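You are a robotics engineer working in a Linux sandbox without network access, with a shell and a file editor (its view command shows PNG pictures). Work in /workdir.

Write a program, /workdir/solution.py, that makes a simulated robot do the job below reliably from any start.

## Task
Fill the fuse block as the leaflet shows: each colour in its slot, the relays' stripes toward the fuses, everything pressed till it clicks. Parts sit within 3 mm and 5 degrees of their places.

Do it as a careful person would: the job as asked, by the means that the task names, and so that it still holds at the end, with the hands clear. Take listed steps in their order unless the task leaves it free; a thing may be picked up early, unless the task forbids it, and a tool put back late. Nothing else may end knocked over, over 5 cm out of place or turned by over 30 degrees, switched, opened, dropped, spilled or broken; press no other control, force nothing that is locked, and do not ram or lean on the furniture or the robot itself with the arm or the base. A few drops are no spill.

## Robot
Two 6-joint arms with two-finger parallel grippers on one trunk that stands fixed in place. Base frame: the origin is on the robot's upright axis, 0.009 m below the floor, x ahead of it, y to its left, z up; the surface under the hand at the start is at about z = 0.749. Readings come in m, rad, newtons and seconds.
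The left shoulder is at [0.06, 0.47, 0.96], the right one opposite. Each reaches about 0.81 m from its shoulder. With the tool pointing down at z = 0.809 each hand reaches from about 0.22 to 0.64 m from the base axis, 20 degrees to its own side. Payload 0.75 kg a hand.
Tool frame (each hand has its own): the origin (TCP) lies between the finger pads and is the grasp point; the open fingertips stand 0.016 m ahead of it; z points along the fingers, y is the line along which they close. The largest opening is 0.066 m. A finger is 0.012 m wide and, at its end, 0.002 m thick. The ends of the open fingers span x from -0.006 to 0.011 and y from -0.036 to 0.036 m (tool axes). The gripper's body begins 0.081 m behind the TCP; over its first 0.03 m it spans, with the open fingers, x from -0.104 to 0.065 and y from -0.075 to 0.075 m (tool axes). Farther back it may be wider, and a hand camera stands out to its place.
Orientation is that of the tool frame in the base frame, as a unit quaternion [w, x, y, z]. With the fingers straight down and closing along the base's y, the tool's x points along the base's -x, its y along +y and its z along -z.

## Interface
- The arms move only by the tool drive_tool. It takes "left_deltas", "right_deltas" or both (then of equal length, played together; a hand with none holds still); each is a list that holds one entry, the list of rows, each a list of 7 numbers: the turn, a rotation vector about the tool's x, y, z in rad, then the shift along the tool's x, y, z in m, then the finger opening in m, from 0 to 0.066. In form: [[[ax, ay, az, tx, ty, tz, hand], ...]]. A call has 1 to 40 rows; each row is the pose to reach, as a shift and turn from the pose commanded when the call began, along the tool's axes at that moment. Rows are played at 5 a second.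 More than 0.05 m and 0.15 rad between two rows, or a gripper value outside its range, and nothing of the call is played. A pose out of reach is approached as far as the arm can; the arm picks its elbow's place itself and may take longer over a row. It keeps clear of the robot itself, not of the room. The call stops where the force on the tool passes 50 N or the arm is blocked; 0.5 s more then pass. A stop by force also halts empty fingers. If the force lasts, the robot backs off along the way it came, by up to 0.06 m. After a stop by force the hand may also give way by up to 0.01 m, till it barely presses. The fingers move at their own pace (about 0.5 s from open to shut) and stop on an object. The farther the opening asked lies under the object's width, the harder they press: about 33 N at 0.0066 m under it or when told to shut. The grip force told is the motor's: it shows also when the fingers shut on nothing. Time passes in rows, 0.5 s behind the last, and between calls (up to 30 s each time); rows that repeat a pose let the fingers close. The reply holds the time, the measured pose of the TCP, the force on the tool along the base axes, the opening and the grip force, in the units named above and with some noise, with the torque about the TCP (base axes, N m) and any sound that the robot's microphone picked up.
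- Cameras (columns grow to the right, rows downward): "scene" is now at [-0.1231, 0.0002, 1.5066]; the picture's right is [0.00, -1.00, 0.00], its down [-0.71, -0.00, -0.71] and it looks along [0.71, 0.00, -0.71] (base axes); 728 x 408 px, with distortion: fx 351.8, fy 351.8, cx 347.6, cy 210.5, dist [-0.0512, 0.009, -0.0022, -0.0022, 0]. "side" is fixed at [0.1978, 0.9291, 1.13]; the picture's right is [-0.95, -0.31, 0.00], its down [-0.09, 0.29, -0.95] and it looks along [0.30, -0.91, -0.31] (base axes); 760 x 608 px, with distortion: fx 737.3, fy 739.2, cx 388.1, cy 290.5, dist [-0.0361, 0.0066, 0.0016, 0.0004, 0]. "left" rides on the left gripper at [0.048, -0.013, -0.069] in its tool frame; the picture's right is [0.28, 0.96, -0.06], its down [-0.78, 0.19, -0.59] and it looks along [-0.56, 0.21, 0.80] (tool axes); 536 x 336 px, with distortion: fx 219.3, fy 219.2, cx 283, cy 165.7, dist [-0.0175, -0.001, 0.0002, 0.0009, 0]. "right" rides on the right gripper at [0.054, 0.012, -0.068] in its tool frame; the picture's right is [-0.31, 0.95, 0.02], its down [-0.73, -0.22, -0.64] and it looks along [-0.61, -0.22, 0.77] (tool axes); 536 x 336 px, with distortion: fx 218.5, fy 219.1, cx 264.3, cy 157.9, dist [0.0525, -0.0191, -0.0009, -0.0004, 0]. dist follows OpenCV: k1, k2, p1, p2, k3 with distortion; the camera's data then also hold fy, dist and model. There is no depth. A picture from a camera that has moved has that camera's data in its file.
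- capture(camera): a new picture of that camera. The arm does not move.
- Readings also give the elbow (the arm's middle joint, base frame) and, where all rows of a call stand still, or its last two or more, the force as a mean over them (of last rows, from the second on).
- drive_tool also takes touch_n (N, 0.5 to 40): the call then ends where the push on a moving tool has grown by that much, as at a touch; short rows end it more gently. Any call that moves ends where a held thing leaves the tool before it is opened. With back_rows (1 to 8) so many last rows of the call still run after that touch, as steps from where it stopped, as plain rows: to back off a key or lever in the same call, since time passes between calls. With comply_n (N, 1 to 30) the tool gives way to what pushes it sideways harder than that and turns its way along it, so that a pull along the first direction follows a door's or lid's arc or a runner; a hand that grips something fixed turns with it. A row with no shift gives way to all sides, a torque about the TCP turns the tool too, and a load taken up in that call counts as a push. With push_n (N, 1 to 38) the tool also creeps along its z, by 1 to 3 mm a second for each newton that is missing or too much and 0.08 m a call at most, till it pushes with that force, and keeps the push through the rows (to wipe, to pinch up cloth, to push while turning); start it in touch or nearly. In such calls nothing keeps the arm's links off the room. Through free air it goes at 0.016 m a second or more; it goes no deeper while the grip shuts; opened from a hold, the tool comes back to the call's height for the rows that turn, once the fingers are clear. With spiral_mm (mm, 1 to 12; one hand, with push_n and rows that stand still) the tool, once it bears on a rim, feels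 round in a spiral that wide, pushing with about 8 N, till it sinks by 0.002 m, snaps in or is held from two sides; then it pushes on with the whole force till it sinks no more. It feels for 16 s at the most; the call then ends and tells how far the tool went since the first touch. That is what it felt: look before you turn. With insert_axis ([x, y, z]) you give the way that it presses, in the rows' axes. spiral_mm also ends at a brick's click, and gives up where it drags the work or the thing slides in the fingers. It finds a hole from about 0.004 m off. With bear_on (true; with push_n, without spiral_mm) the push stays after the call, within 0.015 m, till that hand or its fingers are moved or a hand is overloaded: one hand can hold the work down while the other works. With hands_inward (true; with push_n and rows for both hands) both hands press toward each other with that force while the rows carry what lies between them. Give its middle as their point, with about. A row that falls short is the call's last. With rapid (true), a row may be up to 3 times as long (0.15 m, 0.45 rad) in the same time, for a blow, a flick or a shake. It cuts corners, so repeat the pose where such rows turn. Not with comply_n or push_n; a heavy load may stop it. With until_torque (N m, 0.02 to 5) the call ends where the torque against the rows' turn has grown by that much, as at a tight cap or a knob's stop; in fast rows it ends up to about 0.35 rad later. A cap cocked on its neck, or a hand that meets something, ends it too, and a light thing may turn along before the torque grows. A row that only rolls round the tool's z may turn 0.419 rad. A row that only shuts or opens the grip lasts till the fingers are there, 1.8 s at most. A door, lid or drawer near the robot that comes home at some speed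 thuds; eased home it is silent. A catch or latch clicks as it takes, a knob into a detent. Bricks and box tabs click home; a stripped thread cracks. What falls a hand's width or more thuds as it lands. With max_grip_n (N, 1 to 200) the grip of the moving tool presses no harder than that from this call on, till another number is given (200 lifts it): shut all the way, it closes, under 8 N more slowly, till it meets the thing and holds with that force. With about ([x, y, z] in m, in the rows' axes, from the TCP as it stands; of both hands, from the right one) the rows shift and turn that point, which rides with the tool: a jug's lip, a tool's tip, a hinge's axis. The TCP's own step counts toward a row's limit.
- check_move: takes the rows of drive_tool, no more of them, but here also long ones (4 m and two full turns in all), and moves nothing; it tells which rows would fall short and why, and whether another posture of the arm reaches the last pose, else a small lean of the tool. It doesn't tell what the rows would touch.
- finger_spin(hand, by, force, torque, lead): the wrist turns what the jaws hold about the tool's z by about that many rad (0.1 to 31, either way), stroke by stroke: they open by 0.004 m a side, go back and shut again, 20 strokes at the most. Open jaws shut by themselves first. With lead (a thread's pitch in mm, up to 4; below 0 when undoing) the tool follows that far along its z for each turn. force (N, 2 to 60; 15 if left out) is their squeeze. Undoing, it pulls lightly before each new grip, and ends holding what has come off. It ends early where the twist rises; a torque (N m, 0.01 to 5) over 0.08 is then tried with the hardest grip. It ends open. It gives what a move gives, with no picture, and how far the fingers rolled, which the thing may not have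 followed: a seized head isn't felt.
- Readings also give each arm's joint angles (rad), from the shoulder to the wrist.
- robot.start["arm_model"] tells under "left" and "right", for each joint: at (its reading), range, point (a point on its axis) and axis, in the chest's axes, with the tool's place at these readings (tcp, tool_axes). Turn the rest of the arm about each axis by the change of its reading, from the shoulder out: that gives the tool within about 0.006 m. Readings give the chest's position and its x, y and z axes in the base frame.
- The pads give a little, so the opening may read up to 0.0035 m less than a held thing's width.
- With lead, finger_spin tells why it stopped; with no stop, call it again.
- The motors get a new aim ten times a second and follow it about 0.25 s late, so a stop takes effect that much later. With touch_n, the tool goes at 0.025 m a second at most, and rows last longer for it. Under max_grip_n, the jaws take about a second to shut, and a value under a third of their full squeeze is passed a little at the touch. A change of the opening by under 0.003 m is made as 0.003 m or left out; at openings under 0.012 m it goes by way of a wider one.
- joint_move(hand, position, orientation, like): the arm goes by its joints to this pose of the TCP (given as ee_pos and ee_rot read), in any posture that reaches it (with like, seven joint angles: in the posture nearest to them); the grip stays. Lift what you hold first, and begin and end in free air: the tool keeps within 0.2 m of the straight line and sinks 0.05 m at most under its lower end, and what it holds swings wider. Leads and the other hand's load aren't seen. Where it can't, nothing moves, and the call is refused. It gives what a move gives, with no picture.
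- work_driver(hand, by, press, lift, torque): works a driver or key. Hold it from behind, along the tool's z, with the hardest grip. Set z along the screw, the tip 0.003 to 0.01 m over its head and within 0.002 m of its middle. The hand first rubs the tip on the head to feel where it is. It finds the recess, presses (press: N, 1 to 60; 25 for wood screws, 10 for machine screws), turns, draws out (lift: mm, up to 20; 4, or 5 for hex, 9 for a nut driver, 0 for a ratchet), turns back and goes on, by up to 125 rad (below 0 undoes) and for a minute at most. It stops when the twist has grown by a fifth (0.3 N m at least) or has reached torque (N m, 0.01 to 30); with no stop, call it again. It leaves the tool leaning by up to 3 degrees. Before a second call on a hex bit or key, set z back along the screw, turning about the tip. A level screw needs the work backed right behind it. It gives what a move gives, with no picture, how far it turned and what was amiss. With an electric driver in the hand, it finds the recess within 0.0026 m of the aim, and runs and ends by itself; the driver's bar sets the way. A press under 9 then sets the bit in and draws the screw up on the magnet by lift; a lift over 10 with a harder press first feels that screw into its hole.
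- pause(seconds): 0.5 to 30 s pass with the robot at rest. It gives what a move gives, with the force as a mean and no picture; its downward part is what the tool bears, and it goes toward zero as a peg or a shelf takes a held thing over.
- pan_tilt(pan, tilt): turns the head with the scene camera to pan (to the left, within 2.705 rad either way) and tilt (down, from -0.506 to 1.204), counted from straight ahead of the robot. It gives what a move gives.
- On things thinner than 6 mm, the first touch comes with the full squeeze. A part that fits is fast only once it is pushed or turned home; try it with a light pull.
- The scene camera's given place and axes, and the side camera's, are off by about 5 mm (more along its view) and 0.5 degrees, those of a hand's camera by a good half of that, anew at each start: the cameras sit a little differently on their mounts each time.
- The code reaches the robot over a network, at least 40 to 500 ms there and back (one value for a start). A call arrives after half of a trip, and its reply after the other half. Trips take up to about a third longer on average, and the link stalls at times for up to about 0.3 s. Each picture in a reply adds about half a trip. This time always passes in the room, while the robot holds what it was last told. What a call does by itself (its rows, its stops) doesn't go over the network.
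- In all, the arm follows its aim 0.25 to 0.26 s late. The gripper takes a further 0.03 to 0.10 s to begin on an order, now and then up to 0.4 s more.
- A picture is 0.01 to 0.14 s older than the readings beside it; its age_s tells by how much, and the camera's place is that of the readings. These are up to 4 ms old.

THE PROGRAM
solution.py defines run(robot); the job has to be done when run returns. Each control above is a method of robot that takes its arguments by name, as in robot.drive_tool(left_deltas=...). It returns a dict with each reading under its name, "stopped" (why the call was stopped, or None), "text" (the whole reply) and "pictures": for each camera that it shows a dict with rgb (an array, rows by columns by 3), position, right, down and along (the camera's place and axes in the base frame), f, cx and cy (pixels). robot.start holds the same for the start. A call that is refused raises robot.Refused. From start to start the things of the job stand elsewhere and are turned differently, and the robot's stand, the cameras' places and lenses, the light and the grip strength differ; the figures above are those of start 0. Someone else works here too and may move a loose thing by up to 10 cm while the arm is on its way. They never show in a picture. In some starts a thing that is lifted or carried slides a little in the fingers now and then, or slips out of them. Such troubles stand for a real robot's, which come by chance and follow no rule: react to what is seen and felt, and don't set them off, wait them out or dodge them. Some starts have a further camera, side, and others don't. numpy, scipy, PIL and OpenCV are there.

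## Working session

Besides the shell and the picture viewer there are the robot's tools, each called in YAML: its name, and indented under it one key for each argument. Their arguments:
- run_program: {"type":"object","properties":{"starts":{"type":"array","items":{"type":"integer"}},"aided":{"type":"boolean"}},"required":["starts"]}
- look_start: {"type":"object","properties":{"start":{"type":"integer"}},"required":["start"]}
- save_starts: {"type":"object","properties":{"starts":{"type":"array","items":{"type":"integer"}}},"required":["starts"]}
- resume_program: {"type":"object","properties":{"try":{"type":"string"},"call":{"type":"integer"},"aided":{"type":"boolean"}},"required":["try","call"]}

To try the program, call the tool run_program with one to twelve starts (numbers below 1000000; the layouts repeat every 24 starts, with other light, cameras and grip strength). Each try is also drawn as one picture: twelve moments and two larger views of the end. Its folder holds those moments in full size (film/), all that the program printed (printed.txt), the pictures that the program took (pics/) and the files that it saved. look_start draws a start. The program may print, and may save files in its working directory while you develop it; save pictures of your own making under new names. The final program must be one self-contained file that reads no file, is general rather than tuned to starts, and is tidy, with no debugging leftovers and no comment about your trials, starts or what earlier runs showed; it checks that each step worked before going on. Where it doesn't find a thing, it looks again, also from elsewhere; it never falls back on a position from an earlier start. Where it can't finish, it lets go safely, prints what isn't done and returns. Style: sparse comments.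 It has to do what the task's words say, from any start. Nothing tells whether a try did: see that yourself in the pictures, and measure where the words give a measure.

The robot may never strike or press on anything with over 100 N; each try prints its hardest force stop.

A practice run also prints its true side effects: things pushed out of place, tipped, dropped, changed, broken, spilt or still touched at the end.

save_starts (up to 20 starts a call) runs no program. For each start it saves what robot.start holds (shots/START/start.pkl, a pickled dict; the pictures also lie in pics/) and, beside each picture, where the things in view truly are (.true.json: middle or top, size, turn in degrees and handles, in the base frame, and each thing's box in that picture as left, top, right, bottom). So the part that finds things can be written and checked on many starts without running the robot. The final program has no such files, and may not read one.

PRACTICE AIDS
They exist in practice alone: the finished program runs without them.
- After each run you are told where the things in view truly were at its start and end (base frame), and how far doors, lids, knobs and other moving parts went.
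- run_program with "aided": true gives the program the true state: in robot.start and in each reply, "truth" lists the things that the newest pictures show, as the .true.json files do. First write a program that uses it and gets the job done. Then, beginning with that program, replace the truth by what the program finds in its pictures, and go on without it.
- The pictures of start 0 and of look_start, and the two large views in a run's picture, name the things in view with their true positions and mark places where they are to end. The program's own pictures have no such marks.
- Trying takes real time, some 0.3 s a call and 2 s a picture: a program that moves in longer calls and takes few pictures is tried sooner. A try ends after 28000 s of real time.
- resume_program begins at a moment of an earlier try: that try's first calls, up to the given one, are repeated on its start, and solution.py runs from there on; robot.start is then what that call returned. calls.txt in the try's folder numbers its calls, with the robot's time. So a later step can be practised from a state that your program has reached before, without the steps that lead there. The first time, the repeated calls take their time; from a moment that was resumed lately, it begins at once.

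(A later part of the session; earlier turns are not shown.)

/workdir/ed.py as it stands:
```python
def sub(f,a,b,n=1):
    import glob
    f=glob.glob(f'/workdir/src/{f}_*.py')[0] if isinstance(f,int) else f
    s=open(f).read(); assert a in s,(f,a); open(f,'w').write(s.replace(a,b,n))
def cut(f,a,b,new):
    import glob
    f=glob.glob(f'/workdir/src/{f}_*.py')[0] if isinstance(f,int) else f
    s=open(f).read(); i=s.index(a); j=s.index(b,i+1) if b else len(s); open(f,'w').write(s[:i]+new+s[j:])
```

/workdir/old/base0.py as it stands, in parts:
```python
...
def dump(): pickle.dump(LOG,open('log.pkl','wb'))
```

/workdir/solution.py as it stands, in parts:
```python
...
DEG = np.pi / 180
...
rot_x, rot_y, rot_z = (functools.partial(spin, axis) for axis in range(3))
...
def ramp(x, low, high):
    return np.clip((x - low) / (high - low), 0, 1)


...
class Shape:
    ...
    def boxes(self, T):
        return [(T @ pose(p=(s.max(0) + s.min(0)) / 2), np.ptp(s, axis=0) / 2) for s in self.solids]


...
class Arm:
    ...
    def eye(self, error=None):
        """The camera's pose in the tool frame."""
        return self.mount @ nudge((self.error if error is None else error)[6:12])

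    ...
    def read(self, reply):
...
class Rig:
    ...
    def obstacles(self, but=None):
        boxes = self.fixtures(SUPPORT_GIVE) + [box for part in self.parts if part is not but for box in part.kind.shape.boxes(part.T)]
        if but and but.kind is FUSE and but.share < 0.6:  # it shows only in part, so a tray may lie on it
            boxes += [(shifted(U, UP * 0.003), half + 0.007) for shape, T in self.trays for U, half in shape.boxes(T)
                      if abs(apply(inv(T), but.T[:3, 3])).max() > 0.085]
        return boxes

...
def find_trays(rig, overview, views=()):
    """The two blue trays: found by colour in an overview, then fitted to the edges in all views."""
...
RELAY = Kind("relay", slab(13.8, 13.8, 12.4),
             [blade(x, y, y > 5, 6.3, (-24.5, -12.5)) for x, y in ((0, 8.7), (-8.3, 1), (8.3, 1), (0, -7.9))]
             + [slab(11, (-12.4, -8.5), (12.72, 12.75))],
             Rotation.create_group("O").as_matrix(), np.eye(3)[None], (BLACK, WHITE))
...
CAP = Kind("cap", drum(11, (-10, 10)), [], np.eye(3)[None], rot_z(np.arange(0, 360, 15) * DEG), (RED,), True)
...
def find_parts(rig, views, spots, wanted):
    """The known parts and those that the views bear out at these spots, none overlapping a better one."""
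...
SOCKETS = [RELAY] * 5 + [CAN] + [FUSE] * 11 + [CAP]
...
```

```bash
cd /workdir && awk 'length>132{print FILENAME":"FNR": "$0}' src/[1-9]*.py | grep -v "note(" ; sed -n '/^# -* the trays/,/^# -* handling a part/p' solution.py
```

```text
src/20_arm.py:138:         balls = np.r_[FINGER_BALLS, FINGER_BALLS * [1, -1, 1, 1], HAND_BALLS, lens, np.pad(np.reshape(held, (-1, 3)), ((0, 0), (0, 1)))]
src/40_rig.py:148:             fits.append((share * free * ramp(np.mean(tint.min(1) > 0.76 * tint.max(1)), -0.5, 1) + 0.06 * unmoved(T, self.block()), T))
src/40_rig.py:202:         boxes = self.fixtures(SUPPORT_GIVE) + [box for part in self.parts if part is not but for box in part.kind.shape.boxes(part.T)]
src/55_parts.py:23:     bodies += [(apply(rig.block(), SEATS[-1] + drum(12, (0, 3))), gaudy), (np.r_[sheet, np.minimum(sheet, [9, 9, rig.table])], gaudy),
src/55_parts.py:42:     paints[..., :5] = tints(hue) * (ramp(saturation * np.minimum(1, 2.5 * value), 0.15, 0.35) * np.where(may_be[table], richer, 1))[..., None]
src/55_parts.py:155:             fills = [np.mean(np.maximum(tints(h)[:, self.colour] * ramp(s, 0.3, 0.65), 0.5 * ramp(s, 0.6, 0.7))) for h, s, _ in patches]
src/55_parts.py:225:         bodies = sorted((refine(kind.body, views, T, spread, boxes=boxes) for T in starts), key=lambda body: sunk(body[0]) - body[1])
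src/60_plan.py:84:     faces = [(rot_x(np.pi / 2) @ rot_z(roll * DEG), 0) for roll in sides] + [(np.eye(3), 6 * (kind is RELAY))] * (kind in (RELAY, CAP))
src/60_plan.py:170:         _, T, opening = effort(self.rig, arm, part.T @ grips.poses[[i]], grips.width[[i]], self.rig.obstacles(part), lean, PICK_GAPS)
src/60_plan.py:171:         return Take(cost[i], arm, inv(part.T) @ T[0], opening[0], grips.poses[i], grips.width[i], grips.firm[i] and not blind, askew)
src/80_job.py:76:         rig.parts = find_parts(rig, views, spots, wanted + collections.Counter(part.kind for part in rig.parts if part.worth > SURE))
src/80_job.py:85:         rig.trays = [next((old for old in rig.trays if unmoved(old[1], T)), (shape, T)) for shape, T in find_trays(rig, overview, views)]
src/80_job.py:110:              found and round(found.margin, 2), found and round(getattr(found, "hue", 0)), *[film(view, (found or part).kind, (found or part).T) for view in views])
src/80_job.py:141:                  self.sweep(arm, SWEEP * [1, -arm.side] + np.random.uniform(-0.05, 0.05, SWEEP.shape), 0.6 * (self.searches[seat] % 2))]
src/80_job.py:206:             rooms = {seat: rig.clearance(hand, kind.body.boxes(rig.block() @ T), 0) for seat, (kind, T) in rig.seated.items() if hand}
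src/80_job.py:221:              "lean", round(norm(gap(take.grip, take.approach)[3:]) / DEG), "askew" * take.askew, mm(apply(take.grip, PAD_MIDDLE)), mm(take.width), mm(take.opening))
src/80_job.py:242:         seat = min(self.order, key=lambda seat: (SOCKETS[seat] is not part.kind, not self.suits(part, seat), seat in self.rig.seated))
# ---------------------------------------------------------------- the trays

PLATE = slab(85, 90, (0, 4))
TRAYS = [Shape([PLATE] + [slab(77, (y - 9.5, y + 9.5), (4, 22)) for y in (-66, -22, 22, 66)], 0.01),
         Shape([PLATE, slab(77, (41, 79), (4, 22)), slab(77, 19, (4, 22)), slab(3, (-63, -57), (4, 16))], 0.01)]
POCKETS = grid((-55, 0, 55), (0, 60), [35]) * MM


def find_trays(rig, overview, views=()):
    """The two blue trays: found by colour in an overview, then fitted to the edges in all views."""
    step = 0.002
    hue, saturation, _ = cv2.split(overview.hsv)
    plan, seen = ground_plan(overview, np.uint8((abs(hue - 218) < 25) & (saturation > 0.13)), rig.table + 0.004, step)
    blue = cv2.morphologyEx(plan * seen, cv2.MORPH_OPEN, np.ones((3, 3)))
    blue = cv2.morphologyEx(blue, cv2.MORPH_CLOSE, cv2.getStructuringElement(cv2.MORPH_ELLIPSE, (35, 35))).astype(np.float32)
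    trays = []
    for _ in TRAYS:
        score, pixel, _ = find_pattern(blue, np.ones((84, 84), np.float32), np.arange(0, 90, 5) * DEG)
        if score < 1500:
            break
        cv2.circle(blue, pixel, 75, 0, -1)
        centre = np.r_[AREA[0] + np.array(pixel) * step, rig.table]
        fits = [(shape, *rig.fit_standing(shape, pose(p=centre), [overview, *views], np.arange(0, 360, 2))) for shape in TRAYS]
        trays.append(max(fits, key=lambda fit: fit[2])[:2])
    return trays


# ---------------------------------------------------------------- the loose parts

RED, ORANGE, YELLOW, GREEN, BLUE, BLACK, WHITE, EDGY = range(8)
PART_HUES = np.array([4, 30, 55, 132, 218])
HUES = np.array([(-2, 17), (27, 11), (54, 15), (132, 32), (218, 24)])


def tints(hue):
    """How well hues match each of the bright colours."""
    return ramp(HUES[:, 1] - abs((hue[..., None] - HUES[:, 0] + 180) % 360 - 180), -3, 3).astype(np.float32)


def find_paints(rig, view):
    """Maps of where each colour, or else corners, show that the table, the trays and the block don't account for."""
    table, plate, rail, plain, gaudy = range(5)
    labels = np.zeros(view.size, np.uint8)
    bodies = [(apply(T, solid), rail if i else plate) for shape, T in rig.trays for i, solid in enumerate(shape.solids)]
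    bodies += [(apply(rig.block(), BLOCK.solids[1]), rail), (apply(rig.block(), BLOCK.solids[0]), plain)]
    sheet = apply(rig.leaflet, LEAFLET.points)
    bodies += [(apply(rig.block(), SEATS[-1] + drum(12, (0, 3))), gaudy), (np.r_[sheet, np.minimum(sheet, [9, 9, rig.table])], gaudy),
               (grid((0.1, 0.19), np.linspace(-0.62, 0.62, 30), (rig.table, rig.table + 0.06)), gaudy)]
    bodies += [(apply(rig.block() @ T, kind.shape.solids[0]), gaudy) for kind, T in rig.seated.values()]
    for points, label in bodies:
        view.cover(labels, points, value=label)
    may_be = [cv2.dilate(np.uint8(labels == label), np.ones((5, 5))) for label in range(5)]

    hue, saturation, value = cv2.split(view.hsv)
    small, bare = view.hsv[2::4, 2::4], ((labels == table) & (view.hidden == 0) & (abs(hue - 45) < 35) & (value > 0.5))[2::4, 2::4]
    weight = bare + np.float32(1e-4)
    for _ in range(3):
        wood = cv2.GaussianBlur(small * weight[..., None], (0, 0), 10) / cv2.GaussianBlur(weight, (0, 0), 10)[..., None]
        weight = (bare / (1 + norm((small - wood) / [10, 0.08, 0.4]) ** 4) + 1e-4).astype(np.float32)
    wood_hue, wood_saturation, wood_value = cv2.split(cv2.resize(wood, view.size[::-1]))
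    shade = 0.3 * np.clip(1 - value / wood_value, 0, 0.5)
    richer = ramp(saturation - wood_saturation - shade + 0.02 * np.clip(abs(hue - wood_hue) - 8, 0, 40), 0.07, 0.2)
    paler = ramp(saturation / (wood_saturation + 0.01), 0.7, 0.45)

    paints = np.zeros(view.size + (8,), np.float32)
    paints[..., :5] = tints(hue) * (ramp(saturation * np.minimum(1, 2.5 * value), 0.15, 0.35) * np.where(may_be[table], richer, 1))[..., None]
    paints[..., BLUE] *= np.where(may_be[plate], ramp(saturation, 0.5, 0.62), 1)
    neutral = ramp(saturation, 0.27, 0.17) * np.where(may_be[table], paler, 1) * (1 - may_be[rail])
    neutral *= 1 - may_be[plate] * tints(hue)[..., BLUE] * ramp(saturation, 0.08, 0.16)
    paints[..., BLACK] = np.maximum(ramp(value, 0.42, 0.28) * ramp(saturation * value, 0.2, 0.12), neutral * ramp(value, 1.1, 0.8))
    paints[..., WHITE] = neutral * ramp(value, 0.6, 0.9)
    paints[..., BLACK:] *= 1 - may_be[plain][..., None]
    paints[..., :BLACK] *= 1 - (may_be[plain] * ramp(saturation * value, 0.4, 0.25))[..., None]
    corners = sum(cv2.cornerMinEigenVal(layer, 7) for layer in cv2.split(view.lab))
    corners *= cv2.erode(np.uint8((labels == table) & (view.hidden == 0)), np.ones((15, 15)))
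    paints[..., EDGY] = 0.5 * cv2.morphologyEx(ramp(corners, 2.5, 8), cv2.MORPH_CLOSE, np.ones((21, 21)))
    view.paints = np.uint8(255 * paints * (1 - (may_be[gaudy] | view.hidden))[..., None])
    del view.lab, view.hsv


def spot_paints(rig, views):
    """Places where the views agree on a part-sized patch of one colour: strength, colour, point."""
    step, heights = 0.004, rig.table + np.array([5, 14, 24, 34, 58]) * MM
    votes = []
    for z in heights:
        total, weights = 0, 5
        points = ground_points(z, step)
        for view in views:
            pixels = view.project(points)
            weight = view.shows(pixels) * (view.depth(points) > 0.02) / np.clip(norm(points - view.T[:3, 3]), 0.15, 0.35) ** 2
            weight *= in_sight(points, view.T[:3, 3], BLOCK.boxes(rig.block())[:1] + LEAFLET.boxes(rig.leaflet)[:1])
            total, weights = total + sample(view.paints, pixels) * weight[..., None], weights + weight[..., None]
        share = (total / weights / 255).astype(np.float32)
        votes.append(cv2.GaussianBlur(share, (0, 0), 0.006 / step) - cv2.GaussianBlur(share, (0, 0), 0.03 / step))
    votes = np.array(votes)
    peaks = np.argwhere((votes == ndimage.maximum_filter(votes, (7, 9, 9, 1))) & (votes > 0.15))
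    return sorted(((votes[k, v, u, c], c, np.r_[AREA[0] + step * np.array([u, v]), heights[k]]) for k, v, u, c in peaks),
                  key=lambda spot: -spot[0])


def pale_places(rig):
    """Points over the trays and the block, against which black and white parts hardly show."""
    trays = [apply(T, grid(range(-75, 76, 25), range(-75, 76, 25), [30]) * MM) for shape, T in rig.trays if shape is TRAYS[1]]
    return np.concatenate(trays + [apply(rig.block(), grid(range(-125, 126, 25), range(-50, 51, 25), [15]) * MM)])


class Kind:
    """A sort of part. Its frame lies in the middle of its body, z away from the blades."""

    def __init__(self, name, body, blades, alike, same, colours, round_=False):
        self.name, self.colours, self.round = name, colours, round_
        self.body, self.shape = Shape([body], 0.006 - 0.002 * round_), Shape([body] + blades, 0.0022)
        self.half, self.tips = body.max(0), UP * self.shape.corners[:, 2].min()
        self.travel = -self.tips[2] - self.half[2] if blades else STUD_HEIGHT
        self.alike, self.same = pose(alike), pose(same)
        self.core = grid(*[(-0.62, 0, 0.62) if round_ else (-0.8, -0.3, 0.3, 0.8)] * 3) * self.half

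    def lean(self, T):
        """How far it is from lying or standing level."""
        up = T[2, :3]
        return np.arccos(min(1, max(*abs(up), norm(up[:2]) * self.round)))

    def agree(self, A, B):
        return np.trace((inv(B) @ A @ self.same)[:, :3, :3], 0, 1, 2).max() > 2.91

    def turns(self):
        """All the ways that the body can lie, coarsely; the square ones come first."""
        angles = grid(np.arange(0, 91, 15), np.arange(0, 180, 180 if self.round else 15), np.arange(0, 360, 10))
        tilt, roll, yaw = angles[np.argsort((angles[:, :2] % 90 > 0).sum(1), kind="stable")].T * DEG
        turns = rot_z(yaw) @ rot_x(tilt) @ rot_z(roll)
        keys = (turns * [0, 0, 1] if self.round else turns).reshape(-1, 9)
        new, kept = np.ones(len(turns), bool), []
        while new.any():
            kept.append(turns[new.argmax()])
            new &= (keys @ (kept[-1] @ self.alike[:, :3, :3]).reshape(-1, 9).T).max(1) < (0.99 if self.round else 2.975)
        return np.array(kept)


def blade(x, y, along_x, width, z):
    a, b = (width / 2, 0.4) if along_x else (0.4, width / 2)
    return slab((x - a, x + a), (y - b, y + b), z)


HALF_TURNS = rot_z(np.array([0, np.pi]))
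ROLLS = np.concatenate([rot_x(flip) @ rot_z(np.arange(0, 180, 15) * DEG) for flip in (0, np.pi)])
FUSE = Kind("fuse", slab(14.6, 4.45, 10.8), [blade(x, 0, True, 8, (-23.5, -10.8)) for x in (-8, 8)],
            np.array([np.eye(3), rot_x(np.pi)]), HALF_TURNS, (RED, ORANGE, YELLOW, GREEN, BLUE))
RELAY = Kind("relay", slab(13.8, 13.8, 12.4),
             [blade(x, y, y > 5, 6.3, (-24.5, -12.5)) for x, y in ((0, 8.7), (-8.3, 1), (8.3, 1), (0, -7.9))]
             + [slab(11, (-12.4, -8.5), (12.72, 12.75))],
             Rotation.create_group("O").as_matrix(), np.eye(3)[None], (BLACK, WHITE))
CAN = Kind("can", drum(15, (-15.5, 15.5)), [blade(x, 0, False, 6.3, (-27.5, -15.5)) for x in (-5.9, 5.9)],
           ROLLS, HALF_TURNS, (WHITE,), True)
CAP = Kind("cap", drum(11, (-10, 10)), [], np.eye(3)[None], rot_z(np.arange(0, 360, 15) * DEG), (RED,), True)
KINDS = FUSE, RELAY, CAN, CAP
LEVEL, LOOSE = [0.004] * 3 + [0.004, 0.004, 0.2], [0.004] * 3 + [0.2] * 3
SURE = 0.75
STRIPE = grid(np.linspace(-9, 9, 7), [-10.5], [12.5]) * MM


class Part:
    """A loose part as fitted to some views: its pose, its colour and how well they bear it out."""

    def __init__(self, kind, T, share, views, boxes):
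        self.kind, self.T, self.share = kind, T, share
        self.failed, self.checked, self.plain = [], False, True
        top = np.where(abs(T[2, :3]) == abs(T[2, :3]).max(), np.sign(T[2, :3]) * kind.half, kind.core)
        patches, tops = (self.patches(points, views, boxes) for points in (kind.core, top))
        if kind in (FUSE, CAP):
            tones = np.array([np.median(np.c_[(h + 80) % 360 - 80, s][s >= np.median(s)], 0) for h, s, _ in tops])
            hue, saturation = tones[tones[:, 0].argsort()].T
            weight = ramp(saturation, 0.35, 0.65) + 0.05 * saturation + 1e-6
            weight *= abs(hue - hue[np.searchsorted(weight.cumsum(), weight.sum() / 2)]) < 15
            self.hue = np.average(hue + np.clip(hue, 0, 50) * (saturation - 0.7) / 2, weights=weight)
            misses = abs(self.hue - PART_HUES)
            self.colour = min(kind.colours, key=lambda colour: misses[colour])
            self.plain = np.diff(np.sort(misses))[0] > 10 and weight.sum() > 0.9
            fills = [np.mean(np.maximum(tints(h)[:, self.colour] * ramp(s, 0.3, 0.65), 0.5 * ramp(s, 0.6, 0.7))) for h, s, _ in patches]
            self.fill = max(ramp(max(fills), 0.1, 0.4), ramp(share, 0.6, 0.8) * (self.colour in (ORANGE, YELLOW)))
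        else:
            _, saturation, value = np.concatenate(patches, 1)
            shade = (np.percentile(value, 25) + np.percentile(np.concatenate(tops, 1)[2], 25)) / 2
            self.colour = BLACK if kind is RELAY and shade < 0.95 else WHITE
            self.plain = kind is CAN or abs(shade - 0.95) > 0.15
            self.fill = ramp(np.mean(ramp(saturation * np.minimum(value, 1), 0.3, 0.15)), 0.3, 0.7)
        self.stripe = self.stripe_evidence(views, boxes) if kind is RELAY else 0
        self.score = share + 0.15 * self.stripe + 0.1 * (kind is CAN) * ramp(share, 0.55, 0.7)
        self.worth = self.score - 0.5 * (1 - self.fill)

    def patches(self, points, views, boxes):
        """Hue, saturation and brightness at these points, for each view that shows them."""
        points = apply(self.T, points)
        seen = [(view, view.project(points[in_sight(points, view.T[:3, 3], boxes)])) for view in views]
        patches = [sample(view.hsv, pixels, None, cv2.INTER_NEAREST)[view.shows(pixels)] for view, pixels in seen if len(pixels)]
        return [patch.T for patch in patches if len(patch) > 5] or [np.array([[270], [0.35], [1]])]

    def explains(self, point, colour):
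        """Whether a patch of colour at a point may be this part's body, blades or shadow."""
        foreign = colour in (RED, GREEN, BLUE) and colour != self.colour
        return not foreign and norm(apply(self.T, self.kind.shape.points) - point).min() < 0.014

    def overlaps(self, other):
< truncated lines 221-327 >
... np.arange(-0.11, 0.11, step), np.arange(-0.075, 0.075, step)
    pixels = view.project(apply(leaflet, LEAFLET_PANEL + grid([0], ys, xs)[:, ::-1])).reshape(len(ys), len(xs), 2)
    sheet, seen = sample(view.rgb, pixels).astype(np.float32), view.shows(pixels)
    light = np.where(seen, sheet.max(2) / np.percentile(sheet, 80) - 0.6, 0).astype(np.float32)
    fits = []
    for scale in np.arange(0.33, 0.48, 0.015) / step:
        X, Y = np.meshgrid(*(np.arange(-round(half * scale), round(half * scale) + 1) / scale for half in (0.165, 0.09)))
        pattern = np.where((abs(X) < 0.145) & (abs(Y) < 0.071), -1, 1).astype(np.float32)
        for (x, y, _), kind in zip(SEATS, SOCKETS):
            pattern[(abs(X - x) < kind.half[0]) & (abs(Y - y) < kind.half[1])] = 0 if kind is RELAY else 3
        fits.append((*find_pattern(light, pattern / norm(pattern.ravel()), np.arange(-6, 7, 2) * DEG), scale))
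    _, centre, turn, scale = max(fits)

    def patch(points):
        pixels = centre + (points @ rot_z(turn).T)[:, :2] * scale
        return sample(sheet, pixels)[sample(np.uint8(seen), pixels, 0) > 0]

    paper = np.median(patch(grid(np.arange(-0.14, 0.15, 0.01), (-0.087, 0.087), [0])), 0)
    patches = [patch(seat + grid(np.arange(-8, 9), np.arange(-8, 9), [0]) * MM) / paper for seat in SEATS]
    if min(map(len, patches)) < 150:
        return None
    strongest = [rgb[np.argsort(np.ptp(rgb, axis=1))[-50:]].mean(0) for rgb in patches]
    hue, saturation, _ = cv2.cvtColor(np.float32([strongest]), cv2.COLOR_RGB2HSV)[0].T
    bright = abs(wrap((hue[:, None] - hue[-1] - HUES_FROM_CAP) * DEG)).argmin(1)
    colours = [WHITE if np.median(rgb) > 0.5 else BLACK for rgb in patches]
    colours = np.where((saturation > 0.35) & [kind is not RELAY for kind in SOCKETS], bright, colours).tolist()
    return colours if all(colour in kind.colours for colour, kind in zip(colours, SOCKETS)) else None


def read_leaflet(rig):
    for distance, arm in itertools.product((0.18, 0.22, 0.15, 0.26), rig.arms[::-1]):
        q, sight = rig.viewpoints(arm, apply(rig.leaflet, LEAFLET_PANEL + [0, 0, 0.01]), distance, 0.5)
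        if len(q):
            view = rig.look(arm, q[np.argmax(sight @ rig.leaflet[:3, 2] - 0.02 * abs(q - arm.q).max(1))])
            colours = read_panel(view, rig.leaflet)
            if colours:
                return colours
    raise Trouble("the leaflet could not be read")


# ---------------------------------------------------------------- choosing grips and stopovers

PAD = np.array([(x, 0, z) for x, z in grid(np.arange(-9, 10), np.arange(3.5, 16)) if abs(x - 0.5) < 10.6 - 0.32 * z]) * MM
SLANTS = np.array([0, 10, 20, 28, 34, 38, 41, 44, 47, 50, 54, 60, 70, 80, 90, 100, 110, 120, 128, 135, 142, 160, 180])
PLAIN_SLANTS = 0, 20, 38, 44, 50, 70, 90, 110, 135
STOPOVER, AWKWARD, HOPELESS = 4, 12, 30
PICK_GAPS, SEAT_GAP = (0.006, 0.013), (0.004,)
SEAT_LEAN, MOST_TILT = 11 * DEG, 63 * DEG
# The tool's poses in a part's frame; the plain ones are a few that stand for all.
Grips = collections.namedtuple("Grips", "poses width cost firm plain")
Take = collections.namedtuple("Take", "cost arm approach opening grip width firm askew")


def pinch(frame, face, width, across, along, firm=True, slants=SLANTS):
    """Grips that close along a frame's y on two faces."""
    slants, offsets = np.r_[slants, -slants[1:]], grid(across, [0], along) * MM
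    turns = np.concatenate([tool_turn(0, slants * DEG, on_top) for on_top in (True, False)])[:, None]
    poses = pose(turns, offsets - turns @ PAD_MIDDLE).reshape(-1, 4, 4)
    pad = apply(poses, PAD)[..., ::2]
    touch = ramp((face - abs(pad)).min(-1), -0.5 * MM, 0.5 * MM)
    middle = (pad * touch[..., None]).sum(1) / (touch.sum(1, keepdims=True) + 1e-6)
    cost = 2.5 * (1 - touch.sum(1) / touch.sum(1).max()) + 120 * abs(middle[:, 0]) + 50 * abs(middle[:, 1] + 0.002 * firm)
    plain = np.outer(np.tile(np.isin(abs(slants), PLAIN_SLANTS), 2), np.arange(len(offsets)) == norm(offsets).argmin())
    return Grips(frame @ poses, np.full(len(cost), width), cost + 3 * (not firm), np.full(len(cost), firm), plain.ravel())


@functools.cache
def grips_of(kind):
    """Every way to hold a kind of part: by its sides, or less firmly between its top and the blades' tips."""
    x, y, z = kind.half
    endways, length = pose(rot_x(np.pi / 2), -UP * kind.travel / 2), 2 * z + kind.travel
    if kind is FUSE:
        sets = [pinch(pose(rot_z(np.pi / 2)), (y, z), 2 * x, np.arange(-4, 4.1, 1), (-4, -1, 2, 5)),
                pinch(pose(), (x, z), 2 * y, [0], (-1, 2, 5))]
        sets += [pinch(endways @ pose(rot_y(flip), [side, 0, 0]), (0.004, 0.002), length, (-2, 0, 2), np.arange(1, 5),
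                       False, SLANTS[:10]) for side in (-0.007, 0.007) for flip in (0, np.pi)]
    elif kind is RELAY:
        sets = [pinch(pose(rot_z(a)), (x, z), 2 * y, (-8, -4, 0, 4, 8), (-1, 3, 7)) for a in (0, np.pi / 2)]
    else:
        sets = [pinch(pose(rot_z(a)), (0.003, z), 2 * y, (-3, 0, 3), (0.1 * z / MM, 0.5 * z / MM))
                for a in np.arange(0, 180, 15) * DEG]
    if kind in (RELAY, CAN):
        sets += [pinch(endways @ pose(rot_y(a)), (0.009, 0.009), length, (-3, 0, 3), (-4,), False, SLANTS[:11])
                 for a in np.arange(4) * np.pi / 2]
    return Grips(*map(np.concatenate, zip(*sets)))


def grips_askew(part):
    """Grips from all round, however they meet the faces; they only serve to shift a part as it lies."""
    sets = []
    for yaw in np.arange(0, 180, 7.5) * DEG:
        frame = inv(part.T) @ pose(rot_z(yaw), part.T[:3, 3])
        x, y, z = apply(inv(frame), part.kind.shape.points).T
        y = y[abs(x) < 0.008]
        sets.append(pinch(frame @ pose(p=[0, (y.max() + y.min()) / 2, 0]), (0.008, z.max()), np.ptp(y), (-9, -3, 0, 3, 9),
                          z.max() / MM * np.array([0, 0.3, 0.6]), False, np.arange(0, 58, 4)))
    grips = Grips(*map(np.concatenate, zip(*sets)))
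    return grips._replace(cost=grips.cost + 2)


def effort(rig, arm, T, width, boxes, lean, gaps, pushing=False):
    """What it costs to have the tool at these poses, leaning by up to `lean` if it must: costs, poses, openings."""
    cost, opening = np.full(len(T), np.inf), width + gaps[0]
    T, angle = arm.lean_to_reach(T)
    i = np.flatnonzero((angle <= lean) & (T[:, 2, 2] < -np.cos(MOST_TILT)))
    q = arm.solve(T[i])
    slack = np.minimum(arm.slack(q), arm.slack(arm.solve(shifted(T[i], UP * 0.03))))
    i, q, slack = i[slack > 0.01], q[slack > 0.01], slack[slack > 0.01]
    room = rig.clearance(arm.body(q, width[i]), boxes, 0, 0.008) if pushing and len(i) else 1
    for play in gaps * (len(i) > 0):
        span = np.minimum(width[i] * (1 + np.sin(angle[i])) + play, OPEN)
        room = np.minimum(room, rig.clearance(arm.body(q, span), boxes, rig.table - SUPPORT_GIVE, 0.008))
        price = np.interp(room, [-0.003, 0, 0.003, 0.008], [15, 2.5, 0.2, 0], np.inf) + 150 * (gaps[-1] - play)
        price += 15 * angle[i] + ramp(slack, 0.15, 0.01) + 4.5 * pushing * ramp(arm.strength(q), 38, 12)
        opening[i], cost[i] = np.where(price < cost[i], span, opening[i]), np.minimum(price, cost[i])
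    return cost, T, opening


def resting(kind):
    """The turns in which a part can be set down, and the risk of each."""
    sides = {FUSE: (0, 180), RELAY: (0, 90, 180, 270), CAN: range(0, 360, 30), CAP: ()}[kind]
    faces = [(rot_x(np.pi / 2) @ rot_z(roll * DEG), 0) for roll in sides] + [(np.eye(3), 6 * (kind is RELAY))] * (kind in (RELAY, CAP))
    yaws = np.arange(0, 360, 30 if kind.round else 20) * DEG
    return np.concatenate([rot_z(yaws) @ R for R, _ in faces]), np.repeat([risk for _, risk in faces], len(yaws))


def homes_of(seat):
    return pose(p=SEATS[seat] + UP * SOCKETS[seat].half[2]) @ SOCKETS[seat].same


def likeness(grips, others):
    """For each grip, about how many of the others have the tool turned alike."""
    return sum(ramp(norm((grips.poses - other)[:, :3, :3]).max(1), 0.3, 0) for other in others)


class Route:
    """The ways into a seat once the earlier ones are filled, straight or by way of a free spot on the table."""

    def __init__(self, rig, seat, earlier=(), tried=()):
        self.rig, self.kind, self.seat, self.grips = rig, SOCKETS[seat], seat, grips_of(SOCKETS[seat])
        self.homes, self.haste, self.takes = homes_of(seat), len(tried), {}
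        self.neighbours = [SOCKETS[other].body.boxes(rig.block() @ homes_of(other)[0])[0] for other in earlier]
        self.finish = {arm: self.seating(arm, self.grips).min(0) + self.grips.cost
                       + 1.5 * likeness(self.grips, [take.grip for take in tried if take.arm is arm]) for arm in rig.arms}

    def efforts(self, arm, places, grips, wanted, lean=0.0, gaps=(0.012,), but=None):
        """The cost of each wanted pair of a place of the part and a grip."""
        down = places[:, 2, :3] @ grips.poses[:, :3, 2].T < -np.cos(MOST_TILT)
        i, j = np.nonzero(wanted & down)
        cost, boxes = np.full(down.shape, np.inf), self.rig.obstacles(but) + self.neighbours
        for k in np.array_split(np.arange(len(i)), len(i) // 700 + 1):
            T = places[i[k]] @ grips.poses[j[k]]
            cost[i[k], j[k]] = effort(self.rig, arm, T, grips.width[j[k]], boxes, lean, gaps, gaps is SEAT_GAP)[0]
        return cost

    def seating(self, arm, grips):
        cost = self.efforts(arm, self.rig.block() @ self.homes, grips, grips.firm & (grips.cost < 2.5), SEAT_LEAN, SEAT_GAP)
        return cost + 1.5 * (1 - unit(apply(grips.poses, arm.eye()[:3, 3]))[:, 2])

    def stopovers(self):
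        """Poses on the table and what the rest of the way costs from each."""
        rig, grips = self.rig, self.grips
        spots = grid(np.arange(0.27, 0.46, 0.01), np.arange(-0.2, 0.21, 0.01), [rig.table + 0.01])
        room = rig.clearance((spots[:, None], np.zeros(1)), rig.obstacles(), 0, 0.065)
        spot = spots[np.argmax(6 * room - np.max([norm(spots - arm.shoulder) for arm in rig.arms], 0))]
        turns, risk = resting(self.kind)
        places = pose(turns, spot)
        places[:, 2, 3] = rig.table - (turns[:, 2] @ self.kind.shape.corners.T).min(1)
        onward = HOPELESS + np.random.rand(len(places))
        for arm, finish in self.finish.items():
            cost = self.efforts(arm, places, grips, self.promising(places, grips, finish)) + finish
            onward = np.minimum(onward, cost.min(1))
        moves = np.hstack([(self.efforts(arm, places, grips, grips.plain) + grips.cost / 2)[:, grips.plain] for arm in rig.arms])
        for _ in range(3):
            onward = np.minimum(onward, (moves + (moves.T + onward + risk + STOPOVER).min(1)).min(1))
        return places, onward + risk + STOPOVER

    def promising(self, places, grips, cost):
        """For each place, some of the cheaper grips that keep the fingertips off the table."""
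        tips = apply(grips.poses, finger_points(FINGER[:1, 0]))
        fit = (np.einsum("pi,gti->pgt", places[:, 2, :3], tips).min(2) + places[:, 2, 3:] > self.rig.table) & np.isfinite(cost)
        fit &= places[:, 2, :3] @ grips.poses[:, :3, 2].T < -0.6
        return fit & (np.where(fit, cost, np.inf).argsort(1).argsort(1) < 15000 // len(places))

    def stopovers_for(self, part, askew):
        places, onward = self.stopovers
        alike = places[:, 2, :3] @ part.T[2, :3]
        return places, onward + self.haste + 100 * askew * (alike.max() - alike)

    def best_take(self, part, askew):
        grips = grips_askew(part) if askew else self.grips
        lean, options = (20 if self.kind is RELAY and not askew else 7) * DEG, []
        takes = {arm: self.efforts(arm, part.T[None], grips, True, lean, PICK_GAPS, part)[0] for arm in self.rig.arms}
        blind = askew or self.kind is CAN and part.T[2, 2] > 0.8  # a standing can hides its blades
        for arm, take in takes.items():
            take += 2 * likeness(grips, part.failed)
            options.append((take + (np.inf if blind else self.finish[arm]), arm))
        if min(cost.min() for cost, _ in options) > min((take + grips.cost).min() for take in takes.values()) + STOPOVER:
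            places, onward = self.stopovers_for(part, askew)
            best = np.argsort(onward)[:60]
            places = shifted(places[best], UP * 0.003 * askew)
            for arm, take in takes.items():
                put = self.efforts(arm, places, grips, self.promising(places, grips, take + grips.cost))
                options.append(((put + onward[best, None]).min(0) + take + grips.cost, arm))
        cost, arm = min(options, key=lambda option: option[0].min())
        i = cost.argmin()
        _, T, opening = effort(self.rig, arm, part.T @ grips.poses[[i]], grips.width[[i]], self.rig.obstacles(part), lean, PICK_GAPS)
        return Take(cost[i], arm, inv(part.T) @ T[0], opening[0], grips.poses[i], grips.width[i], grips.firm[i] and not blind, askew)

    def start(self, part):
        """The best way to take a part."""
        if part not in self.takes:
            takes = [self.best_take(part, False)]
            if takes[0].cost > AWKWARD:
                takes.append(self.best_take(part, True))
            self.takes[part] = min(takes, key=lambda take: take.cost)
        return self.takes[part]

    def hindrance(self, part):
        """The loose part that is most in the way of taking this one, or None."""
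        rig, others = self.rig, [other for other in self.rig.parts if other is not part]
        cost, parts, rig.parts = self.start(part).cost, rig.parts, [part]
        take = min((self.best_take(part, askew) for askew in (False, True)), key=lambda take: take.cost)
        rig.parts = parts
        if take.cost + 2 * STOPOVER < cost:
            balls = take.arm.body(take.arm.solve(part.T @ take.approach), take.opening)
            return min(others, key=lambda other: rig.clearance(balls, other.kind.shape.boxes(other.T), 0))
        return None

    def destination(self, hold, seat_allowed):
        """Where a held part goes next: its home in the block's frame, or else a pose on the table."""
        grip = Grips(*(np.array([value]) for value in (inv(hold.T), hold.take.width, 0, hold.take.firm and seat_allowed, True)))
        seating = self.seating(hold.arm, grip)[:, 0]
        if norm(gap(hold.take.grip, grip.poses[0]) / np.repeat([0.003, 0.07], 3)) < min(1 + 0.3 * self.haste, 2.5):
            seating = np.minimum(seating, self.seating(hold.arm, grip._replace(poses=hold.take.grip[None]))[:, 0] + 1)
        if seating.min() > STOPOVER:
            places, onward = self.stopovers_for(hold.part, hold.take.askew)
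            put = self.efforts(hold.arm, shifted(places, UP * 0.002), grip, True, 3 * DEG)[:, 0] + onward
            if put.min() < seating.min():
                return None, places[put.argmin()]
        return self.homes[seating.argmin()] if np.isfinite(seating.min()) else None, None


# ---------------------------------------------------------------- handling a part
```

```bash
cd /workdir && python3 - <<'E'
from ed import *
sub(20,"HAND_BALLS, lens, np.pad(","HAND_BALLS, lens,\n                      np.pad(")
sub(40,"-0.5, 1) + 0.06 * unmoved","-0.5, 1)\n                         + 0.06 * unmoved")
sub(40,"if part is not but for box in part.kind.shape.boxes(part.T)]","if part is not but\n                                               for box in part.kind.shape.boxes(part.T)]")
sub(55,"gaudy), (np.r_[sheet,","gaudy),\n               (np.r_[sheet,")
sub(55,"0.15, 0.35) * np.where(may_be[table], richer, 1))","0.15, 0.35)\n                                    * np.where(may_be[table], richer, 1))")
sub(55,"0.5 * ramp(s, 0.6, 0.7))) for h, s, _ in patches]","0.5 * ramp(s, 0.6, 0.7)))\n                     for h, s, _ in patches]")
sub(55,"for T in starts), key=lambda body: sunk","for T in starts),\n                        key=lambda body: sunk")
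sub(60,"faces = [(rot_x(np.pi / 2) @ rot_z(roll * DEG), 0) for roll in sides] + [(np.eye(3), 6 * (kind is RELAY))] * (kind in (RELAY, CAP))","faces = ([(rot_x(np.pi / 2) @ rot_z(roll * DEG), 0) for roll in sides]\n             + [(np.eye(3), 6 * (kind is RELAY))] * (kind in (RELAY, CAP)))")
sub(60,"grips.width[[i]], self.rig.obstacles(part), lean","grips.width[[i]],\n                               self.rig.obstacles(part), lean")
sub(60,"grips.width[i], grips.firm[i] and not blind","grips.width[i],\n                    grips.firm[i] and not blind")
sub(80,"find_parts(rig, views, spots, wanted + ","find_parts(rig, views, spots,\n                               wanted + ")
sub(80,"(shape, T)) for shape, T in find_trays(","(shape, T))\n                     for shape, T in find_trays(")
sub(80,"SWEEP.shape), 0.6 * (self","SWEEP.shape),\n                            0.6 * (self")
sub(80,"@ T), 0) for seat, (kind, T) in rig.seated.items() if hand}","@ T), 0)\n                     for seat, (kind, T) in rig.seated.items() if hand}")
sub(80,"seat = min(self.order, key=lambda seat: (SOCKETS","seat = min(self.order,\n                   key=lambda seat: (SOCKETS")
E
python3 final.py solution.py; python3 -c "
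import ast
print(ast.dump(ast.parse(open('solution.py').read()))==ast.dump(ast.parse(open('old/clean_v46.py').read())))"; cp solution.py old/clean_v47.py; mkdir -p old/v47; cp src/*.py old/v47/; md5sum solution.py
```

```text
once: ['run']
attrs never read: set()
unused tamp {'cost'}
2314 lines; longest 132
True
ee11850efcb143c8cbb9687d4ae74a11  solution.py
```

run_program:
  starts: [2001,2003,2004,2005,2007,2009]

```text
start 2001: the program ran to its end; ended at 1501 s after 833 calls; force stops 0; side effects: none; picture: runs/061_start2001/film.png
truly, at the start (base frame, m): fuse block middle [0.537, -0.085, 0.779], turned -108.0 degrees; cube relay middle [0.404, -0.411, 0.767], turned -112.0 degrees; cube relay middle [0.475, -0.358, 0.774], turned -120.0 degrees; cube relay middle [0.502, -0.31, 0.774], turned -120.0 degrees; cube relay middle [0.634, -0.334, 0.759], turned -173.0 degrees; cube relay middle [0.559, -0.271, 0.759], turned -80.0 degrees; flasher can middle [0.447, -0.486, 0.76], turned -157.0 degrees; blade fuse middle [0.407, 0.025, 0.75], turned -23.0 degrees; blade fuse middle [0.676, 0.334, 0.75], turned -84.0 degrees; blade fuse middle [0.573, 0.102, 0.75], turned -19.0 degrees; blade fuse middle [0.541, 0.377, 0.75], turned 81.0 degrees; blade fuse middle [0.442, 0.121, 0.75], turned -52.0 degrees; blade fuse middle [0.394, 0.293, 0.75], turned 26.0 degrees; blade fuse middle [0.58, 0.216, 0.772], turned -109.0 degrees; blade fuse middle [0.622, 0.202, 0.772], turned -109.0 degrees; blade fuse middle [0.566, 0.262, 0.77], turned 61.0 degrees
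truly, at the end (base frame, m): fuse block middle [0.536, -0.085, 0.779], turned -108.0 degrees; cube relay middle [0.581, -0.076, 0.803], turned -108.0 degrees; cube relay middle [0.553, -0.161, 0.804], turned -109.0 degrees; cube relay middle [0.609, 0.01, 0.804], turned -108.0 degrees; cube relay middle [0.567, -0.119, 0.803], turned -109.0 degrees; cube relay middle [0.595, -0.033, 0.803], turned -109.0 degrees; flasher can middle [0.539, -0.204, 0.806], turned -108.0 degrees; blade fuse middle [0.489, -0.093, 0.801], turned 72.0 degrees; blade fuse middle [0.552, -0.018, 0.801], turned 72.0 degrees; blade fuse middle [0.475, -0.136, 0.801], turned 72.0 degrees; blade fuse middle [0.524, -0.104, 0.801], turned 72.0 degrees; blade fuse middle [0.51, -0.147, 0.801], turned 72.0 degrees; blade fuse middle [0.496, -0.19, 0.801], turned 72.0 degrees; blade fuse middle [0.532, 0.036, 0.801], turned -108.0 degrees; blade fuse middle [0.518, -0.007, 0.801], turned -108.0 degrees; blade fuse middle [0.504, -0.05, 0.801], turned 72.0 degrees
A step failed: the grip missed
18 of 18 parts are seated.

start 2003: the program ran to its end; ended at 2540 s after 1156 calls; force stops 0; side effects: none; picture: runs/061_start2003/film.png
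truly, at the start (base frame, m): fuse block middle [0.528, 0.052, 0.782], turned 130.0 degrees; cube relay middle [0.458, -0.16, 0.762], turned -80.0 degrees; cube relay middle [0.58, -0.153, 0.776], turned -79.0 degrees; cube relay middle [0.591, -0.206, 0.776], turned -94.0 degrees; cube relay middle [0.654, -0.315, 0.762], turned 13.0 degrees; cube relay middle [0.73, -0.297, 0.762], turned -132.0 degrees; flasher can middle [0.601, -0.26, 0.779], turned 101.0 degrees; blade fuse middle [0.45, 0.44, 0.752], turned -35.0 degrees; blade fuse middle [0.71, 0.389, 0.752], turned -103.0 degrees; blade fuse middle [0.521, 0.497, 0.752], turned -76.0 degrees; blade fuse middle [0.662, 0.455, 0.752], turned -25.0 degrees; blade fuse middle [0.258, 0.296, 0.752], turned -130.0 degrees; blade fuse middle [0.572, 0.252, 0.755], turned -8.0 degrees; blade fuse middle [0.485, 0.327, 0.775], turned -73.0 degrees; blade fuse middle [0.527, 0.339, 0.775], turned -73.0 degrees; blade fuse middle [0.385, 0.265, 0.752], turned 68.0 degrees
truly, at the end (base frame, m): fuse block middle [0.528, 0.052, 0.782], turned 130.0 degrees; cube relay middle [0.511, 0.009, 0.806], turned 130.0 degrees; cube relay middle [0.54, -0.026, 0.806], turned 129.0 degrees; cube relay middle [0.569, -0.061, 0.806], turned 129.0 degrees; cube relay middle [0.483, 0.044, 0.806], turned 130.0 degrees; cube relay middle [0.454, 0.078, 0.805], turned 128.0 degrees; flasher can middle [0.426, 0.113, 0.808], turned 127.0 degrees; blade fuse middle [0.605, -0.032, 0.803], turned 130.0 degrees; blade fuse middle [0.461, 0.142, 0.803], turned -50.0 degrees; blade fuse middle [0.517, 0.131, 0.803], turned 130.0 degrees; blade fuse middle [0.632, -0.008, 0.803], turned 130.0 degrees; blade fuse middle [0.49,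 0.108, 0.803], turned -50.0 degrees; blade fuse middle [0.576, 0.003, 0.804], turned 130.0 degrees; blade fuse middle [0.575, 0.061, 0.803], turned 130.0 degrees; blade fuse middle [0.603, 0.027, 0.803], turned -50.0 degrees; blade fuse middle [0.519, 0.073, 0.803], turned 130.0 degrees
18 of 18 parts are seated.

start 2004: the program ran to its end; ended at 1682 s after 832 calls; force stops 0; side effects: none; picture: runs/061_start2004/film.png
truly, at the start (base frame, m): fuse block middle [0.489, 0.005, 0.778], turned -85.0 degrees; cube relay middle [0.412, -0.3, 0.758], turned -162.0 degrees; cube relay middle [0.422, 0.26, 0.766], turned -142.0 degrees; cube relay middle [0.458, 0.352, 0.772], turned -137.0 degrees; cube relay middle [0.385, -0.111, 0.758], turned -171.0 degrees; cube relay middle [0.698, -0.295, 0.758], turned -58.0 degrees; flasher can middle [0.548, -0.372, 0.759], turned 37.0 degrees; blade fuse middle [0.599, 0.239, 0.748], turned 123.0 degrees; blade fuse middle [0.631, 0.393, 0.748], turned -16.0 degrees; blade fuse middle [0.471, 0.423, 0.748], turned -6.0 degrees; blade fuse middle [0.321, 0.247, 0.748], turned -34.0 degrees; blade fuse middle [0.437, 0.18, 0.748], turned -95.0 degrees; blade fuse middle [0.328, 0.066, 0.748], turned 24.0 degrees; blade fuse middle [0.514, -0.261, 0.771], turned -75.0 degrees; blade fuse middle [0.53, -0.24, 0.762], turned 105.0 degrees; blade fuse middle [0.289, 0.346, 0.748], turned -122.0 degrees
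truly, at the end (base frame, m): fuse block middle [0.489, 0.005, 0.778], turned -85.0 degrees; cube relay middle [0.52, 0.12, 0.802], turned -85.0 degrees; cube relay middle [0.534, -0.059, 0.802], turned -86.0 degrees; cube relay middle [0.527, 0.031, 0.802], turned -87.0 degrees; cube relay middle [0.53, -0.014, 0.802], turned -85.0 degrees; cube relay middle [0.523, 0.075, 0.802], turned -85.0 degrees; flasher can middle [0.537, -0.104, 0.805], turned -85.0 degrees; blade fuse middle [0.474, 0.117, 0.8], turned 95.0 degrees; blade fuse middle [0.477, 0.072, 0.799], turned 95.0 degrees; blade fuse middle [0.481, 0.027, 0.799], turned 95.0 degrees; blade fuse middle [0.484, -0.018, 0.799], turned 95.0 degrees; blade fuse middle [0.441, 0.069, 0.8], turned 95.0 degrees; blade fuse middle [0.491, -0.108, 0.799], turned 95.0 degrees; blade fuse middle [0.438, 0.114, 0.799], turned -85.0 degrees; blade fuse middle [0.488, -0.063, 0.799], turned -85.0 degrees; blade fuse middle [0.445, 0.024, 0.799], turned 95.0 degrees
18 of 18 parts are seated.

start 2005: the program ran to its end; ended at 1413 s after 841 calls; force stops 0; side effects: none; picture: runs/061_start2005/film.png
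truly, at the start (base frame, m): fuse block middle [0.542, 0.064, 0.776], turned -85.0 degrees; cube relay middle [0.653, -0.368, 0.756], turned -44.0 degrees; cube relay middle [0.55, -0.206, 0.771], turned -50.0 degrees; cube relay middle [0.545, -0.151, 0.771], turned -137.0 degrees; cube relay middle [0.403, -0.21, 0.756], turned 14.0 degrees; cube relay middle [0.687, -0.236, 0.756], turned 146.0 degrees; flasher can middle [0.427, -0.165, 0.757], turned -80.0 degrees; blade fuse middle [0.38, 0.393, 0.749], turned -146.0 degrees; blade fuse middle [0.442, 0.41, 0.751], turned 120.0 degrees; blade fuse middle [0.589, 0.419, 0.746], turned -82.0 degrees; blade fuse middle [0.332, 0.214, 0.746], turned -171.0 degrees; blade fuse middle [0.428, -0.001, 0.746], turned -171.0 degrees; blade fuse middle [0.447, 0.251, 0.761], turned 96.0 degrees; blade fuse middle [0.461, 0.312, 0.769], turned -83.0 degrees; blade fuse middle [0.505, 0.317, 0.769], turned -83.0 degrees; blade fuse middle [0.69, 0.375, 0.746], turned -110.0 degrees
truly, at the end (base frame, m): fuse block middle [0.542, 0.064, 0.776], turned -85.0 degrees; cube relay middle [0.58, 0.089, 0.8], turned -83.0 degrees; cube relay middle [0.588, 0.0, 0.801], turned -85.0 degrees; cube relay middle [0.584, 0.045, 0.8], turned -85.0 degrees; cube relay middle [0.572, 0.179, 0.8], turned -85.0 degrees; cube relay middle [0.576, 0.134, 0.8], turned -86.0 degrees; flasher can middle [0.591, -0.045, 0.803], turned -87.0 degrees; blade fuse middle [0.502, 0.038, 0.797], turned 95.0 degrees; blade fuse middle [0.53, 0.131, 0.797], turned 95.0 degrees; blade fuse middle [0.506, -0.007, 0.797], turned 95.0 degrees; blade fuse middle [0.538, 0.041, 0.797], turned 95.0 degrees; blade fuse middle [0.494, 0.128, 0.797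], turned 95.0 degrees; blade fuse middle [0.546, -0.049, 0.797], turned 95.0 degrees; blade fuse middle [0.498, 0.083, 0.797], turned -85.0 degrees; blade fuse middle [0.542, -0.004, 0.797], turned -85.0 degrees; blade fuse middle [0.49, 0.172, 0.797], turned 95.0 degrees
A step failed: the part is not where it was seen
18 of 18 parts are seated.

start 2007: the program ran to its end; ended at 1684 s after 868 calls; force stops 0; side effects: none; picture: runs/061_start2007/film.png
truly, at the start (base frame, m): fuse block middle [0.503, 0.088, 0.778], turned -91.0 degrees; cube relay middle [0.374, 0.026, 0.758], turned 168.0 degrees; cube relay middle [0.483, -0.128, 0.772], turned -89.0 degrees; cube relay middle [0.484, -0.183, 0.772], turned 39.0 degrees; cube relay middle [0.365, -0.186, 0.758], turned -9.0 degrees; cube relay middle [0.369, -0.081, 0.758], turned 49.0 degrees; flasher can middle [0.607, -0.175, 0.759], turned -134.0 degrees; blade fuse middle [0.535, 0.52, 0.748], turned 175.0 degrees; blade fuse middle [0.436, 0.252, 0.75], turned 20.0 degrees; blade fuse middle [0.462, 0.455, 0.751], turned -162.0 degrees; blade fuse middle [0.333, 0.439, 0.748], turned 77.0 degrees; blade fuse middle [0.616, 0.44, 0.748], turned 102.0 degrees; blade fuse middle [0.696, 0.419, 0.748], turned -16.0 degrees; blade fuse middle [0.447, 0.356, 0.771], turned -81.0 degrees; blade fuse middle [0.491, 0.363, 0.771], turned -79.0 degrees; blade fuse middle [0.364, 0.304, 0.748], turned -69.0 degrees
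truly, at the end (base frame, m): fuse block middle [0.503, 0.086, 0.778], turned -92.0 degrees; cube relay middle [0.547, 0.197, 0.801], turned -93.0 degrees; cube relay middle [0.54, 0.017, 0.802], turned -92.0 degrees; cube relay middle [0.543, 0.107, 0.801], turned -93.0 degrees; cube relay middle [0.542, 0.062, 0.801], turned -91.0 degrees; cube relay middle [0.545, 0.152, 0.802], turned -93.0 degrees; flasher can middle [0.538, -0.028, 0.804], turned -93.0 degrees; blade fuse middle [0.46, 0.066, 0.799], turned 88.0 degrees; blade fuse middle [0.492, -0.025, 0.799], turned -92.0 degrees; blade fuse middle [0.458, 0.021, 0.799], turned 88.0 degrees; blade fuse middle [0.465, 0.201, 0.799], turned 88.0 degrees; blade fuse middle [0.463, 0.156, 0.799], turned 88.0 degrees; blade fuse middle [0.499, 0.154, 0.799], turned 88.0 degrees; blade fuse middle [0.496, 0.064, 0.799], turned 88.0 degrees; blade fuse middle [0.494, 0.02, 0.799], turned -92.0 degrees; blade fuse middle [0.461, 0.111, 0.799], turned 88.0 degrees
A step failed: the part is not where it was seen
18 of 18 parts are seated.

start 2009: the program ran to its end; ended at 1526 s after 848 calls; force stops 0; side effects: none; picture: runs/061_start2009/film.png
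truly, at the start (base frame, m): fuse block middle [0.501, 0.01, 0.772], turned -82.0 degrees; cube relay middle [0.689, -0.32, 0.752], turned 163.0 degrees; cube relay middle [0.471, 0.335, 0.766], turned -83.0 degrees; cube relay middle [0.478, 0.28, 0.766], turned -83.0 degrees; cube relay middle [0.397, -0.121, 0.752], turned -11.0 degrees; cube relay middle [0.571, -0.352, 0.752], turned 3.0 degrees; flasher can middle [0.407, -0.216, 0.753], turned 77.0 degrees; blade fuse middle [0.338, 0.07, 0.742], turned 84.0 degrees; blade fuse middle [0.522, 0.476, 0.742], turned -100.0 degrees; blade fuse middle [0.356, 0.137, 0.742], turned -1.0 degrees; blade fuse middle [0.684, 0.38, 0.742], turned 5.0 degrees; blade fuse middle [0.277, 0.256, 0.742], turned 166.0 degrees; blade fuse middle [0.446, 0.412, 0.742], turned 98.0 degrees; blade fuse middle [0.525, -0.251, 0.765], turned -89.0 degrees; blade fuse middle [0.569, -0.25, 0.765], turned -89.0 degrees; blade fuse middle [0.323, 0.322, 0.742], turned 11.0 degrees
truly, at the end (base frame, m): fuse block middle [0.501, 0.01, 0.772], turned -82.0 degrees; cube relay middle [0.526, 0.127, 0.796], turned -83.0 degrees; cube relay middle [0.532, 0.082, 0.795], turned -82.0 degrees; cube relay middle [0.538, 0.037, 0.795], turned -82.0 degrees; cube relay middle [0.544, -0.007, 0.795], turned -83.0 degrees; cube relay middle [0.55, -0.052, 0.795], turned -83.0 degrees; flasher can middle [0.556, -0.096, 0.798], turned 97.0 degrees; blade fuse middle [0.48, 0.121, 0.793], turned 98.0 degrees; blade fuse middle [0.51, -0.103, 0.793], turned 98.0 degrees; blade fuse middle [0.492, 0.031, 0.793], turned 98.0 degrees; blade fuse middle [0.445, 0.116, 0.793], turned 98.0 degrees; blade fuse middle [0.451, 0.071, 0.793],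 turned 98.0 degrees; blade fuse middle [0.486, 0.076, 0.793], turned 98.0 degrees; blade fuse middle [0.498, -0.014, 0.793], turned -82.0 degrees; blade fuse middle [0.504, -0.058, 0.793], turned -82.0 degrees; blade fuse middle [0.457, 0.027, 0.793], turned 98.0 degrees
18 of 18 parts are seated.
```

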